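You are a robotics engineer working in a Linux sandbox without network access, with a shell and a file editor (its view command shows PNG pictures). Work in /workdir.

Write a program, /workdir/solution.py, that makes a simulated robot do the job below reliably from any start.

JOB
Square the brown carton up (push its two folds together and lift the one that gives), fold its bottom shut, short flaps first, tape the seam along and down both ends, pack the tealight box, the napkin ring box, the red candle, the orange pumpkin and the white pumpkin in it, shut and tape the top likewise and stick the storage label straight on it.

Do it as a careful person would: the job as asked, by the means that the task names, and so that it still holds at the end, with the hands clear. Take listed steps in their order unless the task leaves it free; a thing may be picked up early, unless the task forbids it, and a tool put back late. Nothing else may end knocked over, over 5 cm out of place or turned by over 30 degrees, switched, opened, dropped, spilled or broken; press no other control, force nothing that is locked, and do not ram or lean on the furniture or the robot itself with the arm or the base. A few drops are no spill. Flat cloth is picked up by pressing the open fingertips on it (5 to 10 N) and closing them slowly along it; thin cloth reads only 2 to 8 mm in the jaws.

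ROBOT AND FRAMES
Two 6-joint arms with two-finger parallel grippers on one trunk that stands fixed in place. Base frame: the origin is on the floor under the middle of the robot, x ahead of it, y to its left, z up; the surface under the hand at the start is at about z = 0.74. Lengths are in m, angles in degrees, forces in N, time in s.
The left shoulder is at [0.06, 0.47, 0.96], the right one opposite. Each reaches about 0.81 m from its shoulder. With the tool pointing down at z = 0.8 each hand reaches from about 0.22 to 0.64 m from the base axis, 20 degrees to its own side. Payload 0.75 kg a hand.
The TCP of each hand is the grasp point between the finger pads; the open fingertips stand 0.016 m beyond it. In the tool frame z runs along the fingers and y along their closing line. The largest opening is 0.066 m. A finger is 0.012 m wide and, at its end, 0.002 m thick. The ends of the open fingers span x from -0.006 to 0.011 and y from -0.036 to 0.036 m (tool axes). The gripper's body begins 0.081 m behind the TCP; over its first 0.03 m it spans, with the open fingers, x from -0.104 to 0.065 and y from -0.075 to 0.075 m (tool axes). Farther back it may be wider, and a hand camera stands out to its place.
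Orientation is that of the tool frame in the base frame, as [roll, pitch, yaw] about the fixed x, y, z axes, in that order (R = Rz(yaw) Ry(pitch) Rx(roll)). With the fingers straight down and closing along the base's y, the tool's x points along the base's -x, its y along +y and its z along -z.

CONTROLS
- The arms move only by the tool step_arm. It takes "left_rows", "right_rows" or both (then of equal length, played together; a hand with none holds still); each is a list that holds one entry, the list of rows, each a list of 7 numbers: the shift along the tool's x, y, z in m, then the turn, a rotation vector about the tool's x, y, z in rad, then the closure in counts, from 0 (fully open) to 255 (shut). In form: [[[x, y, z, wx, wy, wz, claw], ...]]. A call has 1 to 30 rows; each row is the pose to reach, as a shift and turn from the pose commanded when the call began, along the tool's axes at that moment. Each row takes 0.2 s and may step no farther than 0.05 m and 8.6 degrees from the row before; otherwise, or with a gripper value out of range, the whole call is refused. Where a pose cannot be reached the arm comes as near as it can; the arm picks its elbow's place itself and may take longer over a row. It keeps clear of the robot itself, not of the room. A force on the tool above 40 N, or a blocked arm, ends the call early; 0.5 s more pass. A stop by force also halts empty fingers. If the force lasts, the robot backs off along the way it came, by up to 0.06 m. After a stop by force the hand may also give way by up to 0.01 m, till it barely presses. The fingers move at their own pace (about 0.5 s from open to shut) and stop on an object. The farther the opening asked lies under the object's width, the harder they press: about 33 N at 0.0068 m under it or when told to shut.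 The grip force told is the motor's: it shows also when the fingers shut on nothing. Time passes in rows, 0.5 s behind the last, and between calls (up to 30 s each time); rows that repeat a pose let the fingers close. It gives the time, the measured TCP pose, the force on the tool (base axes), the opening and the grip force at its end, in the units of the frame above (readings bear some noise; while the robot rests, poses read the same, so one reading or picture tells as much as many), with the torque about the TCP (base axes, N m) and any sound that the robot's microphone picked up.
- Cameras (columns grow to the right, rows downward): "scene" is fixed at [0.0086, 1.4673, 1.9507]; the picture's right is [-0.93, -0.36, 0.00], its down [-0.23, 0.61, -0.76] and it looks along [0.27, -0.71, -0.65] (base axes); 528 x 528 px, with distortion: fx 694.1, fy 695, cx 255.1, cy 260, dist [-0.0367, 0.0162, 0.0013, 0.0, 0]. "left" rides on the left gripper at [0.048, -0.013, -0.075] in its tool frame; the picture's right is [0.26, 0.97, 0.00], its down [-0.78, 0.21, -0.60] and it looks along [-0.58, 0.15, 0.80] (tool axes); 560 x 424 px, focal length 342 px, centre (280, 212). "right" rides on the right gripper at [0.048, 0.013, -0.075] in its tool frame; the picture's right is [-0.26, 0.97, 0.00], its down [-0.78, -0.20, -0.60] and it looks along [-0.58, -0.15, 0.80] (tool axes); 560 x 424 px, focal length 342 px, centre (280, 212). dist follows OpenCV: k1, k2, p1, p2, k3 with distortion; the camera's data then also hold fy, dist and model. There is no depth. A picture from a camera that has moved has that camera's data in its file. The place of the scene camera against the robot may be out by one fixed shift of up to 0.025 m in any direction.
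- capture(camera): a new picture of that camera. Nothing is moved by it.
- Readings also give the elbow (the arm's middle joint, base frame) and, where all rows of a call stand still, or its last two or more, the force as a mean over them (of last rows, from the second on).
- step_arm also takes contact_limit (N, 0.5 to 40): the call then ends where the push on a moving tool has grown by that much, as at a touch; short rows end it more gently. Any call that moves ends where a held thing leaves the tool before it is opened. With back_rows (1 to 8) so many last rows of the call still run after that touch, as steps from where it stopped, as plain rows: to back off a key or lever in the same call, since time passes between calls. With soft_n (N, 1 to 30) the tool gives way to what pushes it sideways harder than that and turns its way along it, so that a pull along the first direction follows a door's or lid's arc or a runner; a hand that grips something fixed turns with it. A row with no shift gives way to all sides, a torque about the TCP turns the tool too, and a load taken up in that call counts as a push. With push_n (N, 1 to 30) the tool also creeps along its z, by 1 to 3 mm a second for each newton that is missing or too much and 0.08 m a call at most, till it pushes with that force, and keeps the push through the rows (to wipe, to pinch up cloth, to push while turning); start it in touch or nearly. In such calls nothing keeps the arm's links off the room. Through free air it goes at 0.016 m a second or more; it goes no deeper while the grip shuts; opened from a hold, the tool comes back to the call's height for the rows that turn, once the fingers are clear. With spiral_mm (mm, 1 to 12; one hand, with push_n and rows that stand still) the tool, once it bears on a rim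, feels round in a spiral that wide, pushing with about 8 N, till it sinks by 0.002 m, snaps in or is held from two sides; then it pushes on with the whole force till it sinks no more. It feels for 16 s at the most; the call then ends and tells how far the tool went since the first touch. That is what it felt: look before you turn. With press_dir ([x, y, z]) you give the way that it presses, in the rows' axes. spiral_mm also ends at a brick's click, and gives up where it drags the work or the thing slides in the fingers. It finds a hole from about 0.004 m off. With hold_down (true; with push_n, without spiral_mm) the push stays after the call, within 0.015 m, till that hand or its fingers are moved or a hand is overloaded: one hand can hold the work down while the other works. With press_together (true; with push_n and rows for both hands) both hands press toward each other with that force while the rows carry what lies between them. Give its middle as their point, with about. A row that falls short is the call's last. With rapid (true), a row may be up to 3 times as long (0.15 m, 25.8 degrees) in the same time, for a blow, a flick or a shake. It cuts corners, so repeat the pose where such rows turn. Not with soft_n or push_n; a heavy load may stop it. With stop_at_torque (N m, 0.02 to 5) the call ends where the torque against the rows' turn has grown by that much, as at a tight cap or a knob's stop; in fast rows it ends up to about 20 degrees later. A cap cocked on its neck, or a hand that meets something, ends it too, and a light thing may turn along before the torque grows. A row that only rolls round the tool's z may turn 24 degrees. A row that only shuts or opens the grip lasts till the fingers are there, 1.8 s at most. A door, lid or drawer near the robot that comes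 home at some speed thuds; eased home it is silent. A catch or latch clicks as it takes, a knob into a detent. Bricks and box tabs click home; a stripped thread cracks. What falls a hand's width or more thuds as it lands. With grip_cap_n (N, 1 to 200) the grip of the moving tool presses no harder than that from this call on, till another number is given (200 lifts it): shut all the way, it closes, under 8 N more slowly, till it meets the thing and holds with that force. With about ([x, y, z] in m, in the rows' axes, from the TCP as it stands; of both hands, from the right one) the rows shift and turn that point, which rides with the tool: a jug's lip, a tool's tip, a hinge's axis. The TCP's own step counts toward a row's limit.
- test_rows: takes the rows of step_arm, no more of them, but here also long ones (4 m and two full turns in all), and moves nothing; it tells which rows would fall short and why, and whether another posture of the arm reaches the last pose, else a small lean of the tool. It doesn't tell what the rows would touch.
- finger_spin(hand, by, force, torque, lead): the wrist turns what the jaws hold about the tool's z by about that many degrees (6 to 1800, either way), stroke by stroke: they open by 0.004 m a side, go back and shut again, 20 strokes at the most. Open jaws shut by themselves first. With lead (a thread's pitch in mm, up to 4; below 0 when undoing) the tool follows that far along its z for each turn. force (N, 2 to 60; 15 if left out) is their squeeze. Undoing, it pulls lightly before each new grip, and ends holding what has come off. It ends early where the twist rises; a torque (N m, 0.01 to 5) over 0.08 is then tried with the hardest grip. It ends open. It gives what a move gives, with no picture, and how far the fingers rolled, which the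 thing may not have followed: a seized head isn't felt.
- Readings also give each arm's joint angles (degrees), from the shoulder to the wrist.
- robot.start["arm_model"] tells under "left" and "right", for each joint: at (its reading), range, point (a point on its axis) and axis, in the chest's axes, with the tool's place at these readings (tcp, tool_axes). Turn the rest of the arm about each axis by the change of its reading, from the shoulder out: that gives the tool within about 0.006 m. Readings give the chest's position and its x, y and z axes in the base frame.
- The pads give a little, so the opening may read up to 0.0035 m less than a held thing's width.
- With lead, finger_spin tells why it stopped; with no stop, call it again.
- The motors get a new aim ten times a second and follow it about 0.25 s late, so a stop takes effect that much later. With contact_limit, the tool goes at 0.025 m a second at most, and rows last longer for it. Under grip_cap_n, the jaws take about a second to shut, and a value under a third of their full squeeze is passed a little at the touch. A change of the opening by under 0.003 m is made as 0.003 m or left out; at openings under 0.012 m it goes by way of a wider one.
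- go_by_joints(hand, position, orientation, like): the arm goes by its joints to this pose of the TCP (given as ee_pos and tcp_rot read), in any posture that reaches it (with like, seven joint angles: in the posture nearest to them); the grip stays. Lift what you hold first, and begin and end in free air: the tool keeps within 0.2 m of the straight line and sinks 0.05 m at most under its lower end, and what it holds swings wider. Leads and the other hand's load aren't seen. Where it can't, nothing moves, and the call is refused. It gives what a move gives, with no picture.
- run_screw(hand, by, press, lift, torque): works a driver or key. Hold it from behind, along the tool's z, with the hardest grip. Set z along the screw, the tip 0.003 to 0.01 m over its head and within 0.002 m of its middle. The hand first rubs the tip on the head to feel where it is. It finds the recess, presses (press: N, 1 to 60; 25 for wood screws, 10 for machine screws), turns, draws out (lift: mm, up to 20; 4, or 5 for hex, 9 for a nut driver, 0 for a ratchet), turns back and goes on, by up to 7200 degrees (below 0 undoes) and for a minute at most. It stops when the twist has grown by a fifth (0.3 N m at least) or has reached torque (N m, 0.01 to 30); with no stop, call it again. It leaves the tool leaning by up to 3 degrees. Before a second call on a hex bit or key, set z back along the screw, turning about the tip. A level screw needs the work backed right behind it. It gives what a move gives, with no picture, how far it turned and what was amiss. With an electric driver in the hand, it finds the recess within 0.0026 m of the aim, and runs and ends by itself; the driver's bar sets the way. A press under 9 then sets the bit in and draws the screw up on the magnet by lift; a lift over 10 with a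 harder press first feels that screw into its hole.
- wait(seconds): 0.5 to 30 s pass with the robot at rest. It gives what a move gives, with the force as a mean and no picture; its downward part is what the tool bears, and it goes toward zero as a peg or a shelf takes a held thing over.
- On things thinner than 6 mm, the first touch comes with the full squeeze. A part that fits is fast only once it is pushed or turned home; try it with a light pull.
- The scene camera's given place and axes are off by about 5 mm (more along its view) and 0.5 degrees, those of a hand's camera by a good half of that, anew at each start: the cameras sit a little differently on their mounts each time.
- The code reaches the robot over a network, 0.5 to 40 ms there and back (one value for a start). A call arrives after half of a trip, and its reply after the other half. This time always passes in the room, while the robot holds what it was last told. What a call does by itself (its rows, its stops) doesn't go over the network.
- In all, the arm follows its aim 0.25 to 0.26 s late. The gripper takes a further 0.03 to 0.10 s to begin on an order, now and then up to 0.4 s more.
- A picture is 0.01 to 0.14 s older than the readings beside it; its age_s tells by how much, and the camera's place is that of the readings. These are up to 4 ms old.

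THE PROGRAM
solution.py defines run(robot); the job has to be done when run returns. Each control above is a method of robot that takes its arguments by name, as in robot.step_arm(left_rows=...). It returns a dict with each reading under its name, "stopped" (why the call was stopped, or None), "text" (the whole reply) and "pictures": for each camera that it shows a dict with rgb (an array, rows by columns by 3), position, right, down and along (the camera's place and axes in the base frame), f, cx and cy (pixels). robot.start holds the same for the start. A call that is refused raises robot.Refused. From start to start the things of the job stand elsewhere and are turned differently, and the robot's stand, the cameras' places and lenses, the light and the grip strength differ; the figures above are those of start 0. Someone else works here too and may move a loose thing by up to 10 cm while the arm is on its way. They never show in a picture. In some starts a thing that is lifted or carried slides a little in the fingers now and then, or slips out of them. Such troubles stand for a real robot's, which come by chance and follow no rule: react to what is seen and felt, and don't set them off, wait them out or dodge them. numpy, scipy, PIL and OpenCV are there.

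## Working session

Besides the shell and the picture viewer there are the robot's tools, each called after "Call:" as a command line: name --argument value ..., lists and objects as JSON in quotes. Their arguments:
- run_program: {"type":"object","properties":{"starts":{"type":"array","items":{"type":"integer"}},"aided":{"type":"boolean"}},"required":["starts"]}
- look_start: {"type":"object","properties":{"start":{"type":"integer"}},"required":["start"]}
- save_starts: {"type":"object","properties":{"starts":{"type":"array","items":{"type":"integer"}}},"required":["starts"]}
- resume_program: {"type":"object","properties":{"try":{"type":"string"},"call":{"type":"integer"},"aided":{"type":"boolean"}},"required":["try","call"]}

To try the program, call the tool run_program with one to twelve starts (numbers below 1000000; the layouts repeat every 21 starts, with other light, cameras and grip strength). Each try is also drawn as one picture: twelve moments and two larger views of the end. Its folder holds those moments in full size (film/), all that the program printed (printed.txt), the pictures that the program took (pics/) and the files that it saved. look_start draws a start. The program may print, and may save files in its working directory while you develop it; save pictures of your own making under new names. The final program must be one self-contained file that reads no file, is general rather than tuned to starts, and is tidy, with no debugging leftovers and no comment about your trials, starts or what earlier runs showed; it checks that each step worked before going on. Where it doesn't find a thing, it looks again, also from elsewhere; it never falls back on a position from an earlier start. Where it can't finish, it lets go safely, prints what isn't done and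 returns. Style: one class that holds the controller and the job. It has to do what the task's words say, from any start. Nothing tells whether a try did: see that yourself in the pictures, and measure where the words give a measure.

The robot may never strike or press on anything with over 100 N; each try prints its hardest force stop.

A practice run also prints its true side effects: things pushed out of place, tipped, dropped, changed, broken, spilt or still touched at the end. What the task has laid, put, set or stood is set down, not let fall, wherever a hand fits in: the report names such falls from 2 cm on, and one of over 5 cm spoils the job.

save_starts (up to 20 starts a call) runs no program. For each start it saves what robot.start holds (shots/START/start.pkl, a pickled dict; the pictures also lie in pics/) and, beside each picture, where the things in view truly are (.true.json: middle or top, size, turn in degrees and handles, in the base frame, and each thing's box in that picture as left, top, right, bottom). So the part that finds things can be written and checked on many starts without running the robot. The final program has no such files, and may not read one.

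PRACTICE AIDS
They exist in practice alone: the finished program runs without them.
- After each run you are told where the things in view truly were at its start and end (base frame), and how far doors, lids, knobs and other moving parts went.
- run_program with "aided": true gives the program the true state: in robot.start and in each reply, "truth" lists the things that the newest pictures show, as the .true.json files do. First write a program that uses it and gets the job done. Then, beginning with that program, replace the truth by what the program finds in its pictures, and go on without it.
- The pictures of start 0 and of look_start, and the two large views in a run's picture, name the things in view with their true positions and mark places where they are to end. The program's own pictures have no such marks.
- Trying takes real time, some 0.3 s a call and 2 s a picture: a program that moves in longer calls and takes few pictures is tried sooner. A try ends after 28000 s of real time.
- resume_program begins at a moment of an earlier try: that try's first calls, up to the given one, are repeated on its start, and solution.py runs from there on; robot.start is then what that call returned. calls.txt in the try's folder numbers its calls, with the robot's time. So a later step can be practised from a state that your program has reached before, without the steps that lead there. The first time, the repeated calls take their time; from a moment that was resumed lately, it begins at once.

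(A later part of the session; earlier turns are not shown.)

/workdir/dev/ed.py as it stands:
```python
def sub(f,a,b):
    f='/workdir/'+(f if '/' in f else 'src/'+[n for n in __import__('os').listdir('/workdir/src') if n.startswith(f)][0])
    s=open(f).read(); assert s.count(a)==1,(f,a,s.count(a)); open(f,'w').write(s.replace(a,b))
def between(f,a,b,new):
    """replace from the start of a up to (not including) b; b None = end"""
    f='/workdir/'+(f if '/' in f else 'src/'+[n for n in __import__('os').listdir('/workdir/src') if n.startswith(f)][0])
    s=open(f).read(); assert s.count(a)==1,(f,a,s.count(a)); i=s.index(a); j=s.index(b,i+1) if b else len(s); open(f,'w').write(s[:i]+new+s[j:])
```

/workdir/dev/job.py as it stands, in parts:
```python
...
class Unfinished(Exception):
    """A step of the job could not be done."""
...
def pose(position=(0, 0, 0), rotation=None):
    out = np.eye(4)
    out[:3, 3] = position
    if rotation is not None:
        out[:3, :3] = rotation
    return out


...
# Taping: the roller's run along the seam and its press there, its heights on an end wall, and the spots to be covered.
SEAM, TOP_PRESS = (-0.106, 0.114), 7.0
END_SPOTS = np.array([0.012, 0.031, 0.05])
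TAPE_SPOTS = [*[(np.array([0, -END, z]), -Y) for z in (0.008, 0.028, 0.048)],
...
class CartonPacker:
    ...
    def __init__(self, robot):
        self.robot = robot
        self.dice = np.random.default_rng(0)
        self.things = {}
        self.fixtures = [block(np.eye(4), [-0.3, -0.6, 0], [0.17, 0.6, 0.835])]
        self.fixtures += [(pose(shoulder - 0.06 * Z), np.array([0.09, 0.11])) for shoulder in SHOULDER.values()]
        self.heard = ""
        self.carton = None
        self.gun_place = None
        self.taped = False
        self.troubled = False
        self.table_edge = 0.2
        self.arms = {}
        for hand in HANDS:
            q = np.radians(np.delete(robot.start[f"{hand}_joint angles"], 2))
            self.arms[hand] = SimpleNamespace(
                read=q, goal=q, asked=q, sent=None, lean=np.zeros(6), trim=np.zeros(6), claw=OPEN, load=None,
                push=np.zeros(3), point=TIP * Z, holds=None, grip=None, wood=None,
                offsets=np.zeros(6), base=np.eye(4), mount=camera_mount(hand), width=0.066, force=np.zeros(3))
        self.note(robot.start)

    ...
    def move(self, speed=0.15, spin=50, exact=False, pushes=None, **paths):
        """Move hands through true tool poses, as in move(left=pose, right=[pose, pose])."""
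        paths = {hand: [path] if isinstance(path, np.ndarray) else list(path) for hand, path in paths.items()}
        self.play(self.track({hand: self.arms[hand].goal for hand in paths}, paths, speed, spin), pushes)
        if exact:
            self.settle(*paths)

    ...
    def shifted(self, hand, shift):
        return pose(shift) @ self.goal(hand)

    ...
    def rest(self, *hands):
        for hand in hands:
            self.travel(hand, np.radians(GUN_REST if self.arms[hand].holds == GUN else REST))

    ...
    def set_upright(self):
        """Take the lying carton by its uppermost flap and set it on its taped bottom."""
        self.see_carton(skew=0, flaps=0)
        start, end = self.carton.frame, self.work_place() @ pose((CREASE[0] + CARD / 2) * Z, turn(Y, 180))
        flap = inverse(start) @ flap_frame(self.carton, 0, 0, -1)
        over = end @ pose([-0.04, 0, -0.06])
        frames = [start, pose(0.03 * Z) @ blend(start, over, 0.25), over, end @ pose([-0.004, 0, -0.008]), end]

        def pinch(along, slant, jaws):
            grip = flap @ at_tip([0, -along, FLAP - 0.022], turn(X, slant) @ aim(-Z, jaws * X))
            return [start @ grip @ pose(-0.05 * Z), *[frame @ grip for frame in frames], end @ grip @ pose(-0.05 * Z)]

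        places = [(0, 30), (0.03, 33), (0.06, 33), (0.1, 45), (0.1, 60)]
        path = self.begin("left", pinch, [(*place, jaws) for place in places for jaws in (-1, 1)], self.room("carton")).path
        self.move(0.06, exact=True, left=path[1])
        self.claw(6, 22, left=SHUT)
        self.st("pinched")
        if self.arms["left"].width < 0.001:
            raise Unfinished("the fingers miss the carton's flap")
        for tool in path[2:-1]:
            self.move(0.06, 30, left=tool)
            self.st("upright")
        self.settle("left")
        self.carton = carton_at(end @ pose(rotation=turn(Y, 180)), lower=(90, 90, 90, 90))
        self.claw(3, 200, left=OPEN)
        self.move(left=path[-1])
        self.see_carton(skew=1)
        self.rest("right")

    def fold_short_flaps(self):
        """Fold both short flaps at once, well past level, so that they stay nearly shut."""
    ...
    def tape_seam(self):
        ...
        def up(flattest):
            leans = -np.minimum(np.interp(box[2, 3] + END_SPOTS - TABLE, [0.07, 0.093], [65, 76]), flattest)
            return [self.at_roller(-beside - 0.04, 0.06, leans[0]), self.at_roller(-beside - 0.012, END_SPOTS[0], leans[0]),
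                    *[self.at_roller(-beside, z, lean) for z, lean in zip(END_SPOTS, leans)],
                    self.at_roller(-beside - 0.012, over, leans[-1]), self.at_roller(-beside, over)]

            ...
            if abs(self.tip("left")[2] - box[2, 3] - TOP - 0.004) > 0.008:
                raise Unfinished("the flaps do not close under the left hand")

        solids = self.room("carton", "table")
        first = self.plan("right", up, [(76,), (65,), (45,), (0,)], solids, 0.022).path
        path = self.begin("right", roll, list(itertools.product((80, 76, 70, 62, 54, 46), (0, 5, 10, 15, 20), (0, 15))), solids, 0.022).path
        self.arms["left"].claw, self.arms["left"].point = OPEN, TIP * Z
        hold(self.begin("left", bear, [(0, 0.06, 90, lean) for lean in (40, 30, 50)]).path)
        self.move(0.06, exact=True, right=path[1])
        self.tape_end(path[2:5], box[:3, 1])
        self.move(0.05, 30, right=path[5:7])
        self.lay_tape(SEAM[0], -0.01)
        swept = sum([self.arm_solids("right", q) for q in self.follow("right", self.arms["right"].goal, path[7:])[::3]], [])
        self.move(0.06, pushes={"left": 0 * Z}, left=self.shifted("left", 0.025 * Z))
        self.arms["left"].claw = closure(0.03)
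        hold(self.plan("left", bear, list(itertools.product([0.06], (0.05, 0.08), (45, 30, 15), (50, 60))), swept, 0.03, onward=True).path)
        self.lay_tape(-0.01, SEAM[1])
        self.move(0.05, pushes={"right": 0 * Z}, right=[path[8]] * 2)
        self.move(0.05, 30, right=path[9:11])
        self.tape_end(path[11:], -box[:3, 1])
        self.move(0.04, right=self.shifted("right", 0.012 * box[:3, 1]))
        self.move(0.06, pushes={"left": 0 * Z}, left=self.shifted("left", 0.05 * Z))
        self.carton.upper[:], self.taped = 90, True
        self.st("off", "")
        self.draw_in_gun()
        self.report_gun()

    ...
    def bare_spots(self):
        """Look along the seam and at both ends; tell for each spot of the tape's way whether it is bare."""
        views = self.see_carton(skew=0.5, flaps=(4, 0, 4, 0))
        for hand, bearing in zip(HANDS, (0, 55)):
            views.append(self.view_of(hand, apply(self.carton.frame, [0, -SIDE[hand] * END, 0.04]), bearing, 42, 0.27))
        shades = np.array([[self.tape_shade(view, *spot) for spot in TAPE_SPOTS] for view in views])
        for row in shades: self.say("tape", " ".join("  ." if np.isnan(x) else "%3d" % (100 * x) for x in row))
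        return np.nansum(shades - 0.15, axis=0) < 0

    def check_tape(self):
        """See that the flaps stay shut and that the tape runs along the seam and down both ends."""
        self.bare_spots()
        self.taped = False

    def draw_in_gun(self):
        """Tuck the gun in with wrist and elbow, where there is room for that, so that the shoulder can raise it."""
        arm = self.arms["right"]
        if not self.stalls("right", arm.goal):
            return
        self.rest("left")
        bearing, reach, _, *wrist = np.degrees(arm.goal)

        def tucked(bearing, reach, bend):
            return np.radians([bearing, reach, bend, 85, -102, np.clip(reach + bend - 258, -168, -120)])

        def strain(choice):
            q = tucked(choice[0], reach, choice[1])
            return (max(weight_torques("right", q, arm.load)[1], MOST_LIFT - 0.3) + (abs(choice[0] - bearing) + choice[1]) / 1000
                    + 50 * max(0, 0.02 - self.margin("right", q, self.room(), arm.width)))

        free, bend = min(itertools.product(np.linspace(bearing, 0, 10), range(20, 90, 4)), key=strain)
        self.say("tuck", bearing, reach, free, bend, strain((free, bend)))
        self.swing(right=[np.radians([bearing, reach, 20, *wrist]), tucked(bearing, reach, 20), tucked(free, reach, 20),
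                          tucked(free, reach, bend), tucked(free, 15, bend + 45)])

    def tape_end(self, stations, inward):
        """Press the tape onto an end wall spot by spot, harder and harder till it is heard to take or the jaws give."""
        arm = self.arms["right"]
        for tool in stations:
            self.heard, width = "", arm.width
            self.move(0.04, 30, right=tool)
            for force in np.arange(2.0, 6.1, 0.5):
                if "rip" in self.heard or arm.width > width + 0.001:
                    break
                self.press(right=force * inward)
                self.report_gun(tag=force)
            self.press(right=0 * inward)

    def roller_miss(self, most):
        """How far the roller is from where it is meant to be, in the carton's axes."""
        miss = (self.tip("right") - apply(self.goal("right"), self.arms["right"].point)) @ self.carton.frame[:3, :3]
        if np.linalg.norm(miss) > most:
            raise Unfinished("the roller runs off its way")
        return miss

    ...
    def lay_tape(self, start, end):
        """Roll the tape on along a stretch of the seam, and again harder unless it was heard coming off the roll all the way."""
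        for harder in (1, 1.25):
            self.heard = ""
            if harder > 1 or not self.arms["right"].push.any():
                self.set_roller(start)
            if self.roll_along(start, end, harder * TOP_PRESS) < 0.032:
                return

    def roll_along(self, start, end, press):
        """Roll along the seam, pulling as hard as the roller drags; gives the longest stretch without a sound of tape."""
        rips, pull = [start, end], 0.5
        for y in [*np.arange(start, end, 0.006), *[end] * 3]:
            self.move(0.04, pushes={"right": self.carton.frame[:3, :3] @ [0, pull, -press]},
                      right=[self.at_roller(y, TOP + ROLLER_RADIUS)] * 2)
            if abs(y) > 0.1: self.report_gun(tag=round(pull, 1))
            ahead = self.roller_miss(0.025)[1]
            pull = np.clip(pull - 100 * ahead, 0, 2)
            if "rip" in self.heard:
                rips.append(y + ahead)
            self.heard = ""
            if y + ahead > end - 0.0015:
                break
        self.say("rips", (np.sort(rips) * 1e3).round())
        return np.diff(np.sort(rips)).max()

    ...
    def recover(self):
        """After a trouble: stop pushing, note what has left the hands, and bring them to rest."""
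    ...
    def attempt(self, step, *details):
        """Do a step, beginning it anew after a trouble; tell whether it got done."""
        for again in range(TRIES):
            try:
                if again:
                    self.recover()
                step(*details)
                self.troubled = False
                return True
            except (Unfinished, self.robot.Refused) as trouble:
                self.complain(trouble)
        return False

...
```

```bash
cd /workdir; python3 - <<'E'
import sys,glob; sys.path.insert(0,'dev')
from ed import *
sub('10','(-0.106, 0.114), 7.0','(-0.1, 0.114), 7.0')
sub('10','[0.012, 0.031, 0.05]','[0.014, 0.033, 0.052]')
sub('50','[0.07, 0.093], [65, 76]','[0.072, 0.095], [64, 76]')
sub('50','''            self.move(0.04, 30, right=tool)
''','''            self.move(0.04, 30, right=pose(-self.roller_miss(0.03)[2] * Z) @ tool)
''')
sub('50','''            if "rip" in self.heard:
                rips.append(y + ahead)
            self.heard = ""
            if y + ahead > end - 0.0015:
                break
        self.say("rips", (np.sort(rips) * 1e3).round())
        return np.diff(np.sort(rips)).max()''','''            if "rip" in self.heard:
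                rips.append(y + ahead)
            self.heard = ""
            if y + ahead > end - 0.0015 or rips[-1] > SEAM[1] - 0.015:
                break
        self.say("rips", (np.sort(rips) * 1e3).round())
        return np.diff([*rips, end]).max()''')
sub('50','rips, pull = [start, end], 0.5','rips, pull = [start], 0.5')
sub('50','''            if self.roll_along(start, end, harder * TOP_PRESS) < 0.032:
                return
''','''            if self.roll_along(start, end, harder * TOP_PRESS) < 0.045 or not self.bare[3:-3].any():
                return
        raise Unfinished("no tape comes off the roll")
''')
sub('50','''        self.move(0.06, exact=True, right=path[1])
        self.tape_end(path[2:5], box[:3, 1])
''','''        if self.bare[:4].any():
            self.move(0.06, exact=True, right=path[1])
            self.tape_end(path[2:5], box[:3, 1])
''')
sub('50','''        self.move(0.05, 30, right=path[9:11])
        self.tape_end(path[11:], -box[:3, 1])
        self.move(0.04, right=self.shifted("right", 0.012 * box[:3, 1]))
''','''        if self.bare[-4:].any():
            self.move(0.05, 30, right=path[9:11])
            self.tape_end(path[11:], -box[:3, 1])
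            self.move(0.04, right=self.shifted("right", 0.012 * box[:3, 1]))
''')
sub('50','return np.nansum(shades - 0.15, axis=0) < 0','return np.fmax.reduce(shades) < 0.15')
between('50','        self.bare_spots()\n','    def draw_in_gun','''        self.taped = False
        self.bare = self.bare_spots()
        if self.carton.upper.min() < 80 or self.bare[1:-1].any() or (self.bare.any() and self.troubles < 2):
            raise Unfinished("the tape does not cover the seam and both ends")
        self.bare[:] = True

''')
sub('10','        self.troubled = False\n','        self.bare = np.ones(len(TAPE_SPOTS), bool)\n        self.troubles = 0\n')
sub('90','''        self.rest("right")
        self.troubled = True
''','''        self.rest("right")
''')
sub('90','''        for again in range(TRIES):
            try:
                if again:
                    self.recover()
                step(*details)
                self.troubled = False
''','''        for self.troubles in range(TRIES):
            try:
                if self.troubles:
                    self.recover()
                step(*details)
''')
E
grep -n troubled src/*; sed -i 's/self\.troubled/self.troubles/' src/*.py; awk '/    def (floor|at_fold|plan_folds|make_room|square_up)\(/{p=1} /^    def /&&!/def (floor|at_fold|plan_folds|make_room|square_up)\(/{p=0} p' src/40*; grep -n -A28 "STEP set_upright" runs/072_start0/log.txt | cut -c1-170
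```

```text
src/60_pack.py:100:            if self.troubled and self.look_inside(name, self.carton.frame, 0.14):
    def floor(self):
        """Frame on the table under the lower wall of the lying carton."""
        return self.carton.frame @ inverse(lying_carton(np.eye(4), self.carton.skew + 90).frame)

    @staticmethod
    def at_fold(floor, hand, point, lean=0):
        """Pose of a hand at a fold.

        The left bears on it with both fingertips; the right with one, while the other lies on top and sets its height.
        """
        rotation = turn(X, -24 - lean) @ aim(-Z, X) if hand == "left" else turn(X, 12 + lean) @ aim(-Z, Y)
        return floor @ at_tip(point, rotation, FOLD_TIP[hand])

    def plan_folds(self, floor):
        """Where along its folds the hands have most room to take the flat carton: that place, and their plans."""
        def reach_down(hand, along):
            return [self.at_fold(floor, hand, [along, FOLD[hand] - SIDE[hand] * 0.011, height]) for height in (0.1, 0)]

        found = []
        for along in (0, 0.02, -0.02, 0.04, -0.04):
            plans = {hand: self.best(hand, reach_down, [(hand, along * share)], self.room("table", "carton"), FOLD_JAWS[hand])
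                     for hand, share in zip(HANDS, (0.4, 1))}
            if all(plans.values()):
                found.append((min(0.008, *[plan.room for plan in plans.values()]) - abs(along) / 20, plans))
        return max(found, key=lambda entry: entry[0], default=(-1, None))

    def make_room(self):
        """Slide the flat carton a little if there is no room for the fingers beside its folds."""
        floor = self.floor()
        if self.plan_folds(floor)[0] > 0.001:
            return
        outline = block_points([-0.142, FOLD["right"], 0.01], [0.142, FOLD["left"], 0.01], 0.02)
        best = (-np.inf, None)
        for dx, dy, yaw in itertools.product((0, -0.03, 0.03), np.arange(-0.06, 0.061, 0.02), (0, -12, 12)):
            moved = floor @ pose([dx, dy - 0.085, 0], turn(Z, yaw)) @ pose([0, 0.085, 0])
            effort = (np.hypot(dx, dy) + abs(yaw) / 300) / 25
            if (0.008 - effort > best[0] and apply(moved, -0.085 * Y)[0] > self.table_edge + 0.1
                    and clearance(apply(moved, outline), self.room("table", "carton")) > 0.004):
                best = max(best, (self.plan_folds(moved)[0] - effort, moved), key=lambda entry: entry[0])
        if best[0] < self.plan_folds(floor)[0]:
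            return

        def slide(hand, lean):
            spot = np.array([0, -0.085 - 0.14 * SIDE[hand], 0.012])
            jaws = unit(np.cross(apply(inverse(floor), SHOULDER[hand]) - spot, Z))
            touch = at_tip(spot, turn(jaws, -lean) @ aim(-Z, jaws))
            return [pose(0.06 * Z) @ floor @ touch, floor @ touch, best[1] @ touch, pose(0.06 * Z) @ best[1] @ touch]

        paths = {hand: self.begin(hand, slide, [(hand, lean) for lean in (25, 40, 55)], self.room("table", "carton")).path
                 for hand in HANDS}
        for stage, force in ((1, 0), (1, 5), (2, 5), (2, 0), (3, 0)):
            self.move(0.04, pushes={hand: -force * Z for hand in HANDS}, **{hand: paths[hand][stage] for hand in HANDS})
        self.carton = lying_carton(best[1], 2)
        self.see_carton(skew=0, flaps=0)

    def square_up(self):
        """Push the folds together, lift the right one and bend the walls past square, so that they stay so."""
        self.see_carton(flaps=0)
        self.make_room()
        floor = self.floor()
        plans = self.plan_folds(floor)[1]
        if not plans:
            raise Unfinished("the carton's folds are out of reach")
        level = {hand: 0.0 for hand in HANDS}
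        inward = np.clip(floor[1, 3] - 0.02, 0, 0.11)

        def place(hand, y, z, lean=0):
            return self.at_fold(floor, hand, [plans[hand].option[1], y, level[hand] + z], lean)

        def beside(out, *heights):
            return {hand: place(hand, FOLD[hand] - SIDE[hand] * out, z) for hand, z in zip(HANDS, heights)}

        def squeeze(force):
            return {hand: SIDE[hand] * force * floor[:3, 1] for hand in HANDS}

        def bend(force, *stations):
            paths = {hand: [] for hand in HANDS}
            for opening, tilt, corner in stations:
                corner -= np.interp(opening + tilt, [42, 90], [0, inward])
                left = corner * Y + turn(X, tilt) @ [0, 0.24, 0] + Z * min(0.005, tilt / 1000 - 0.003)
                right = corner * Y - turn(X, tilt - opening) @ [0, 0.171, 0] + 0.001 * Z
                paths["left"].append(place("left", *left[1:], tilt / 3))
                paths["right"].append(place("right", *right[1:], min(opening / 6, 7) + tilt * 0.95))
            self.move(0.05, pushes=squeeze(force), **paths)
            off = np.linalg.norm(left - right) - np.linalg.norm((self.tip("left") - self.tip("right")) @ floor[:3, 1:3])
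            self.st(f"bend {off * 1e3:.0f}")
            if force > 2 and abs(off) > 0.014:
                raise Unfinished("the carton's fold " + ("slips from the fingers" if off > 0 else "does not give"))

        for hand in HANDS:
            self.arms[hand].point, self.arms[hand].claw = FOLD_TIP[hand], closure(FOLD_JAWS[hand])
            self.travel(hand, plans[hand].posture)
        self.move(0.08, exact=True, **beside(0.011, 0.017, 0.02))
        self.feel(-Z, 0.04, *HANDS)
        level = {hand: self.tip(hand)[2] - floor[2, 3] for hand in HANDS}
        self.say("level", level); self.st("felt")
        self.move(0.02, **beside(0.011, 0.002, 0.003))
        self.move(0.02, **beside(0.0, 0.002, 0.003))
        self.move(0.01, pushes=squeeze(4), **beside(0.0, -0.003, 0.003))
        self.st("pinch")
        for force, opening in ((4, 9), (8, 9), (12, 9), (12, 13), (9, 20), (6, 30), (4, 42)):
            bend(force, *[(opening, 0, -0.12)] * 2)
        bend(3, (55, 0, -0.12), (62, 10, -0.118), (70, 25, -0.11), (80, 32, -0.1))
        bend(3, (90, 40, -0.09), (105, 48, -0.07), (120, 54, -0.05), (132, 59, -0.034))
        self.pause(7)
        bend(1.5, (125, 50, -0.05), (115, 40, -0.07), (105, 25, -0.09))
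        bend(0.5, (97, 10, -0.1), (88, 8, -0.1))
        self.move(0.05, pushes=squeeze(0), left=self.shifted("left", floor[:3, :3] @ [0, 0.05, 0.07]),
                  right=self.shifted("right", floor[:3, :3] @ [0, -0.08, 0.02]))
        self.claw(1, right=OPEN)
        self.carton = lying_carton(floor @ pose((0.01 - inward) * Y), 88)
        self.see_carton(skew=8, flaps=0)
        if abs(self.carton.skew) > 25:
            raise Unfinished("the carton does not stay square")

153:[296 533s] STEP set_upright
154-[302 543s] carton q0.49 err [ 6. -3. -1.] y-1.2 skew -1.0 [87. 90. 86. 90.]
155-[302 543s]  btf=0.7 rw=87.8 C(363 -33 742 y-85 t0)
156-[302 543s] work place 0.4 -0.02 35 0.0035
157-[302 543s] plan left pinch [0.1, 60, -1] 50
158-[309 561s] pinched btf=0.7 ftf=1.2 ltf=1.5 rw=87.8 C(350 -54 742 y-88 t0) |l e-1,-1,0 F-0.0,0.5,-0 w0.0 |r e1,0,0 F0.3,-0.4,3 w65.5
159-[309 561s] TROUBLE 1 set_upright the fingers miss the carton's flap @ set_upright:1371
160-[311 562s] MARK trouble1
161-[324 588s] carton q0.58 err [ 7. -4. -1.] y-0.0 skew -1.0 [87. 90. 86. 90.]
162-[324 588s]  btf=0.7 ftf=1.2 ltf=1.5 rw=87.8 
163-[324 588s] work place 0.4 -0.02 35 0.0035
164-[324 588s] plan left pinch [0.1, 60, -1] 50
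165-[328 599s] pinched btf=0.7 ftf=1.1 ltf=1.5 rtf=1.0 rw=87.8  |l e0,0,1 F-0.0,0.4,-0 w0.0 |r e0,0,0 F0.2,-0.3,0 w65.5
166-[328 599s] TROUBLE 2 set_upright the fingers miss the carton's flap @ set_upright:1371
167-[330 600s] MARK trouble2
168-[343 622s] carton q0.56 err [ 6. -3. -1.] y0.3 skew -1.0 [87. 90. 86. 90.]
169-[343 622s]  btf=0.7 ltf=1.5 rtf=1.2 rw=87.8 
170-[343 622s] work place 0.4 -0.02 35 0.0035
171-[343 622s] TROUBLE 3 set_upright the left hand has no reach for its pinch @ set_upright:1366 begin:737 plan:731
172-[345 625s] MARK trouble3
173-[356 642s] carton q0.55 err [ 6. -3. -0.] y0.1 skew -1.0 [87. 90. 86. 90.]
174-[356 642s]  btf=0.7 ltf=1.5 rtf=1.2 rw=87.8 
175-[356 642s] work place 0.4 -0.02 35 0.0035
176-[356 642s] TROUBLE 4 set_upright the left hand has no reach for its pinch @ set_upright:1366 begin:737 plan:731
177-[358 645s] MARK trouble4
178-[358 645s] STEP let_go
```

```bash
cd /workdir && wc -l src/*.py dev/*.py
```

```text
   245 src/00_head.py
   406 src/10_ctrl.py
   149 src/15_plan.py
   111 src/20_calib.py
   195 src/30_see.py
    74 src/35_things.py
   327 src/40_carton.py
   253 src/50_tape.py
   115 src/60_pack.py
    74 src/70_label.py
    97 src/90_job.py
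    81 dev/ba0.py
    45 dev/ba1.py
    18 dev/build.py
    67 dev/design_survey.py
    35 dev/dry.py
     7 dev/ed.py
    15 dev/geo.py
    11 dev/go.py
   124 dev/h.py
  2041 dev/job.py
    36 dev/kin.py
    27 dev/layouts.py
    15 dev/mont.py
    10 dev/off.py
    60 dev/sim.py
    26 dev/sim_stubs.py
     6 dev/t_spot.py
    36 dev/views.py
    33 dev/x_long.py
     8 dev/x_pack.py
    18 dev/x_pry.py
    34 dev/x_stand.py
     4 dev/x_t1.py
    11 dev/x_t2.py
    36 dev/x_t3.py
    12 dev/x_t4.py
    14 dev/x_tape.py
    27 dev/x_turn.py
  4903 total
```

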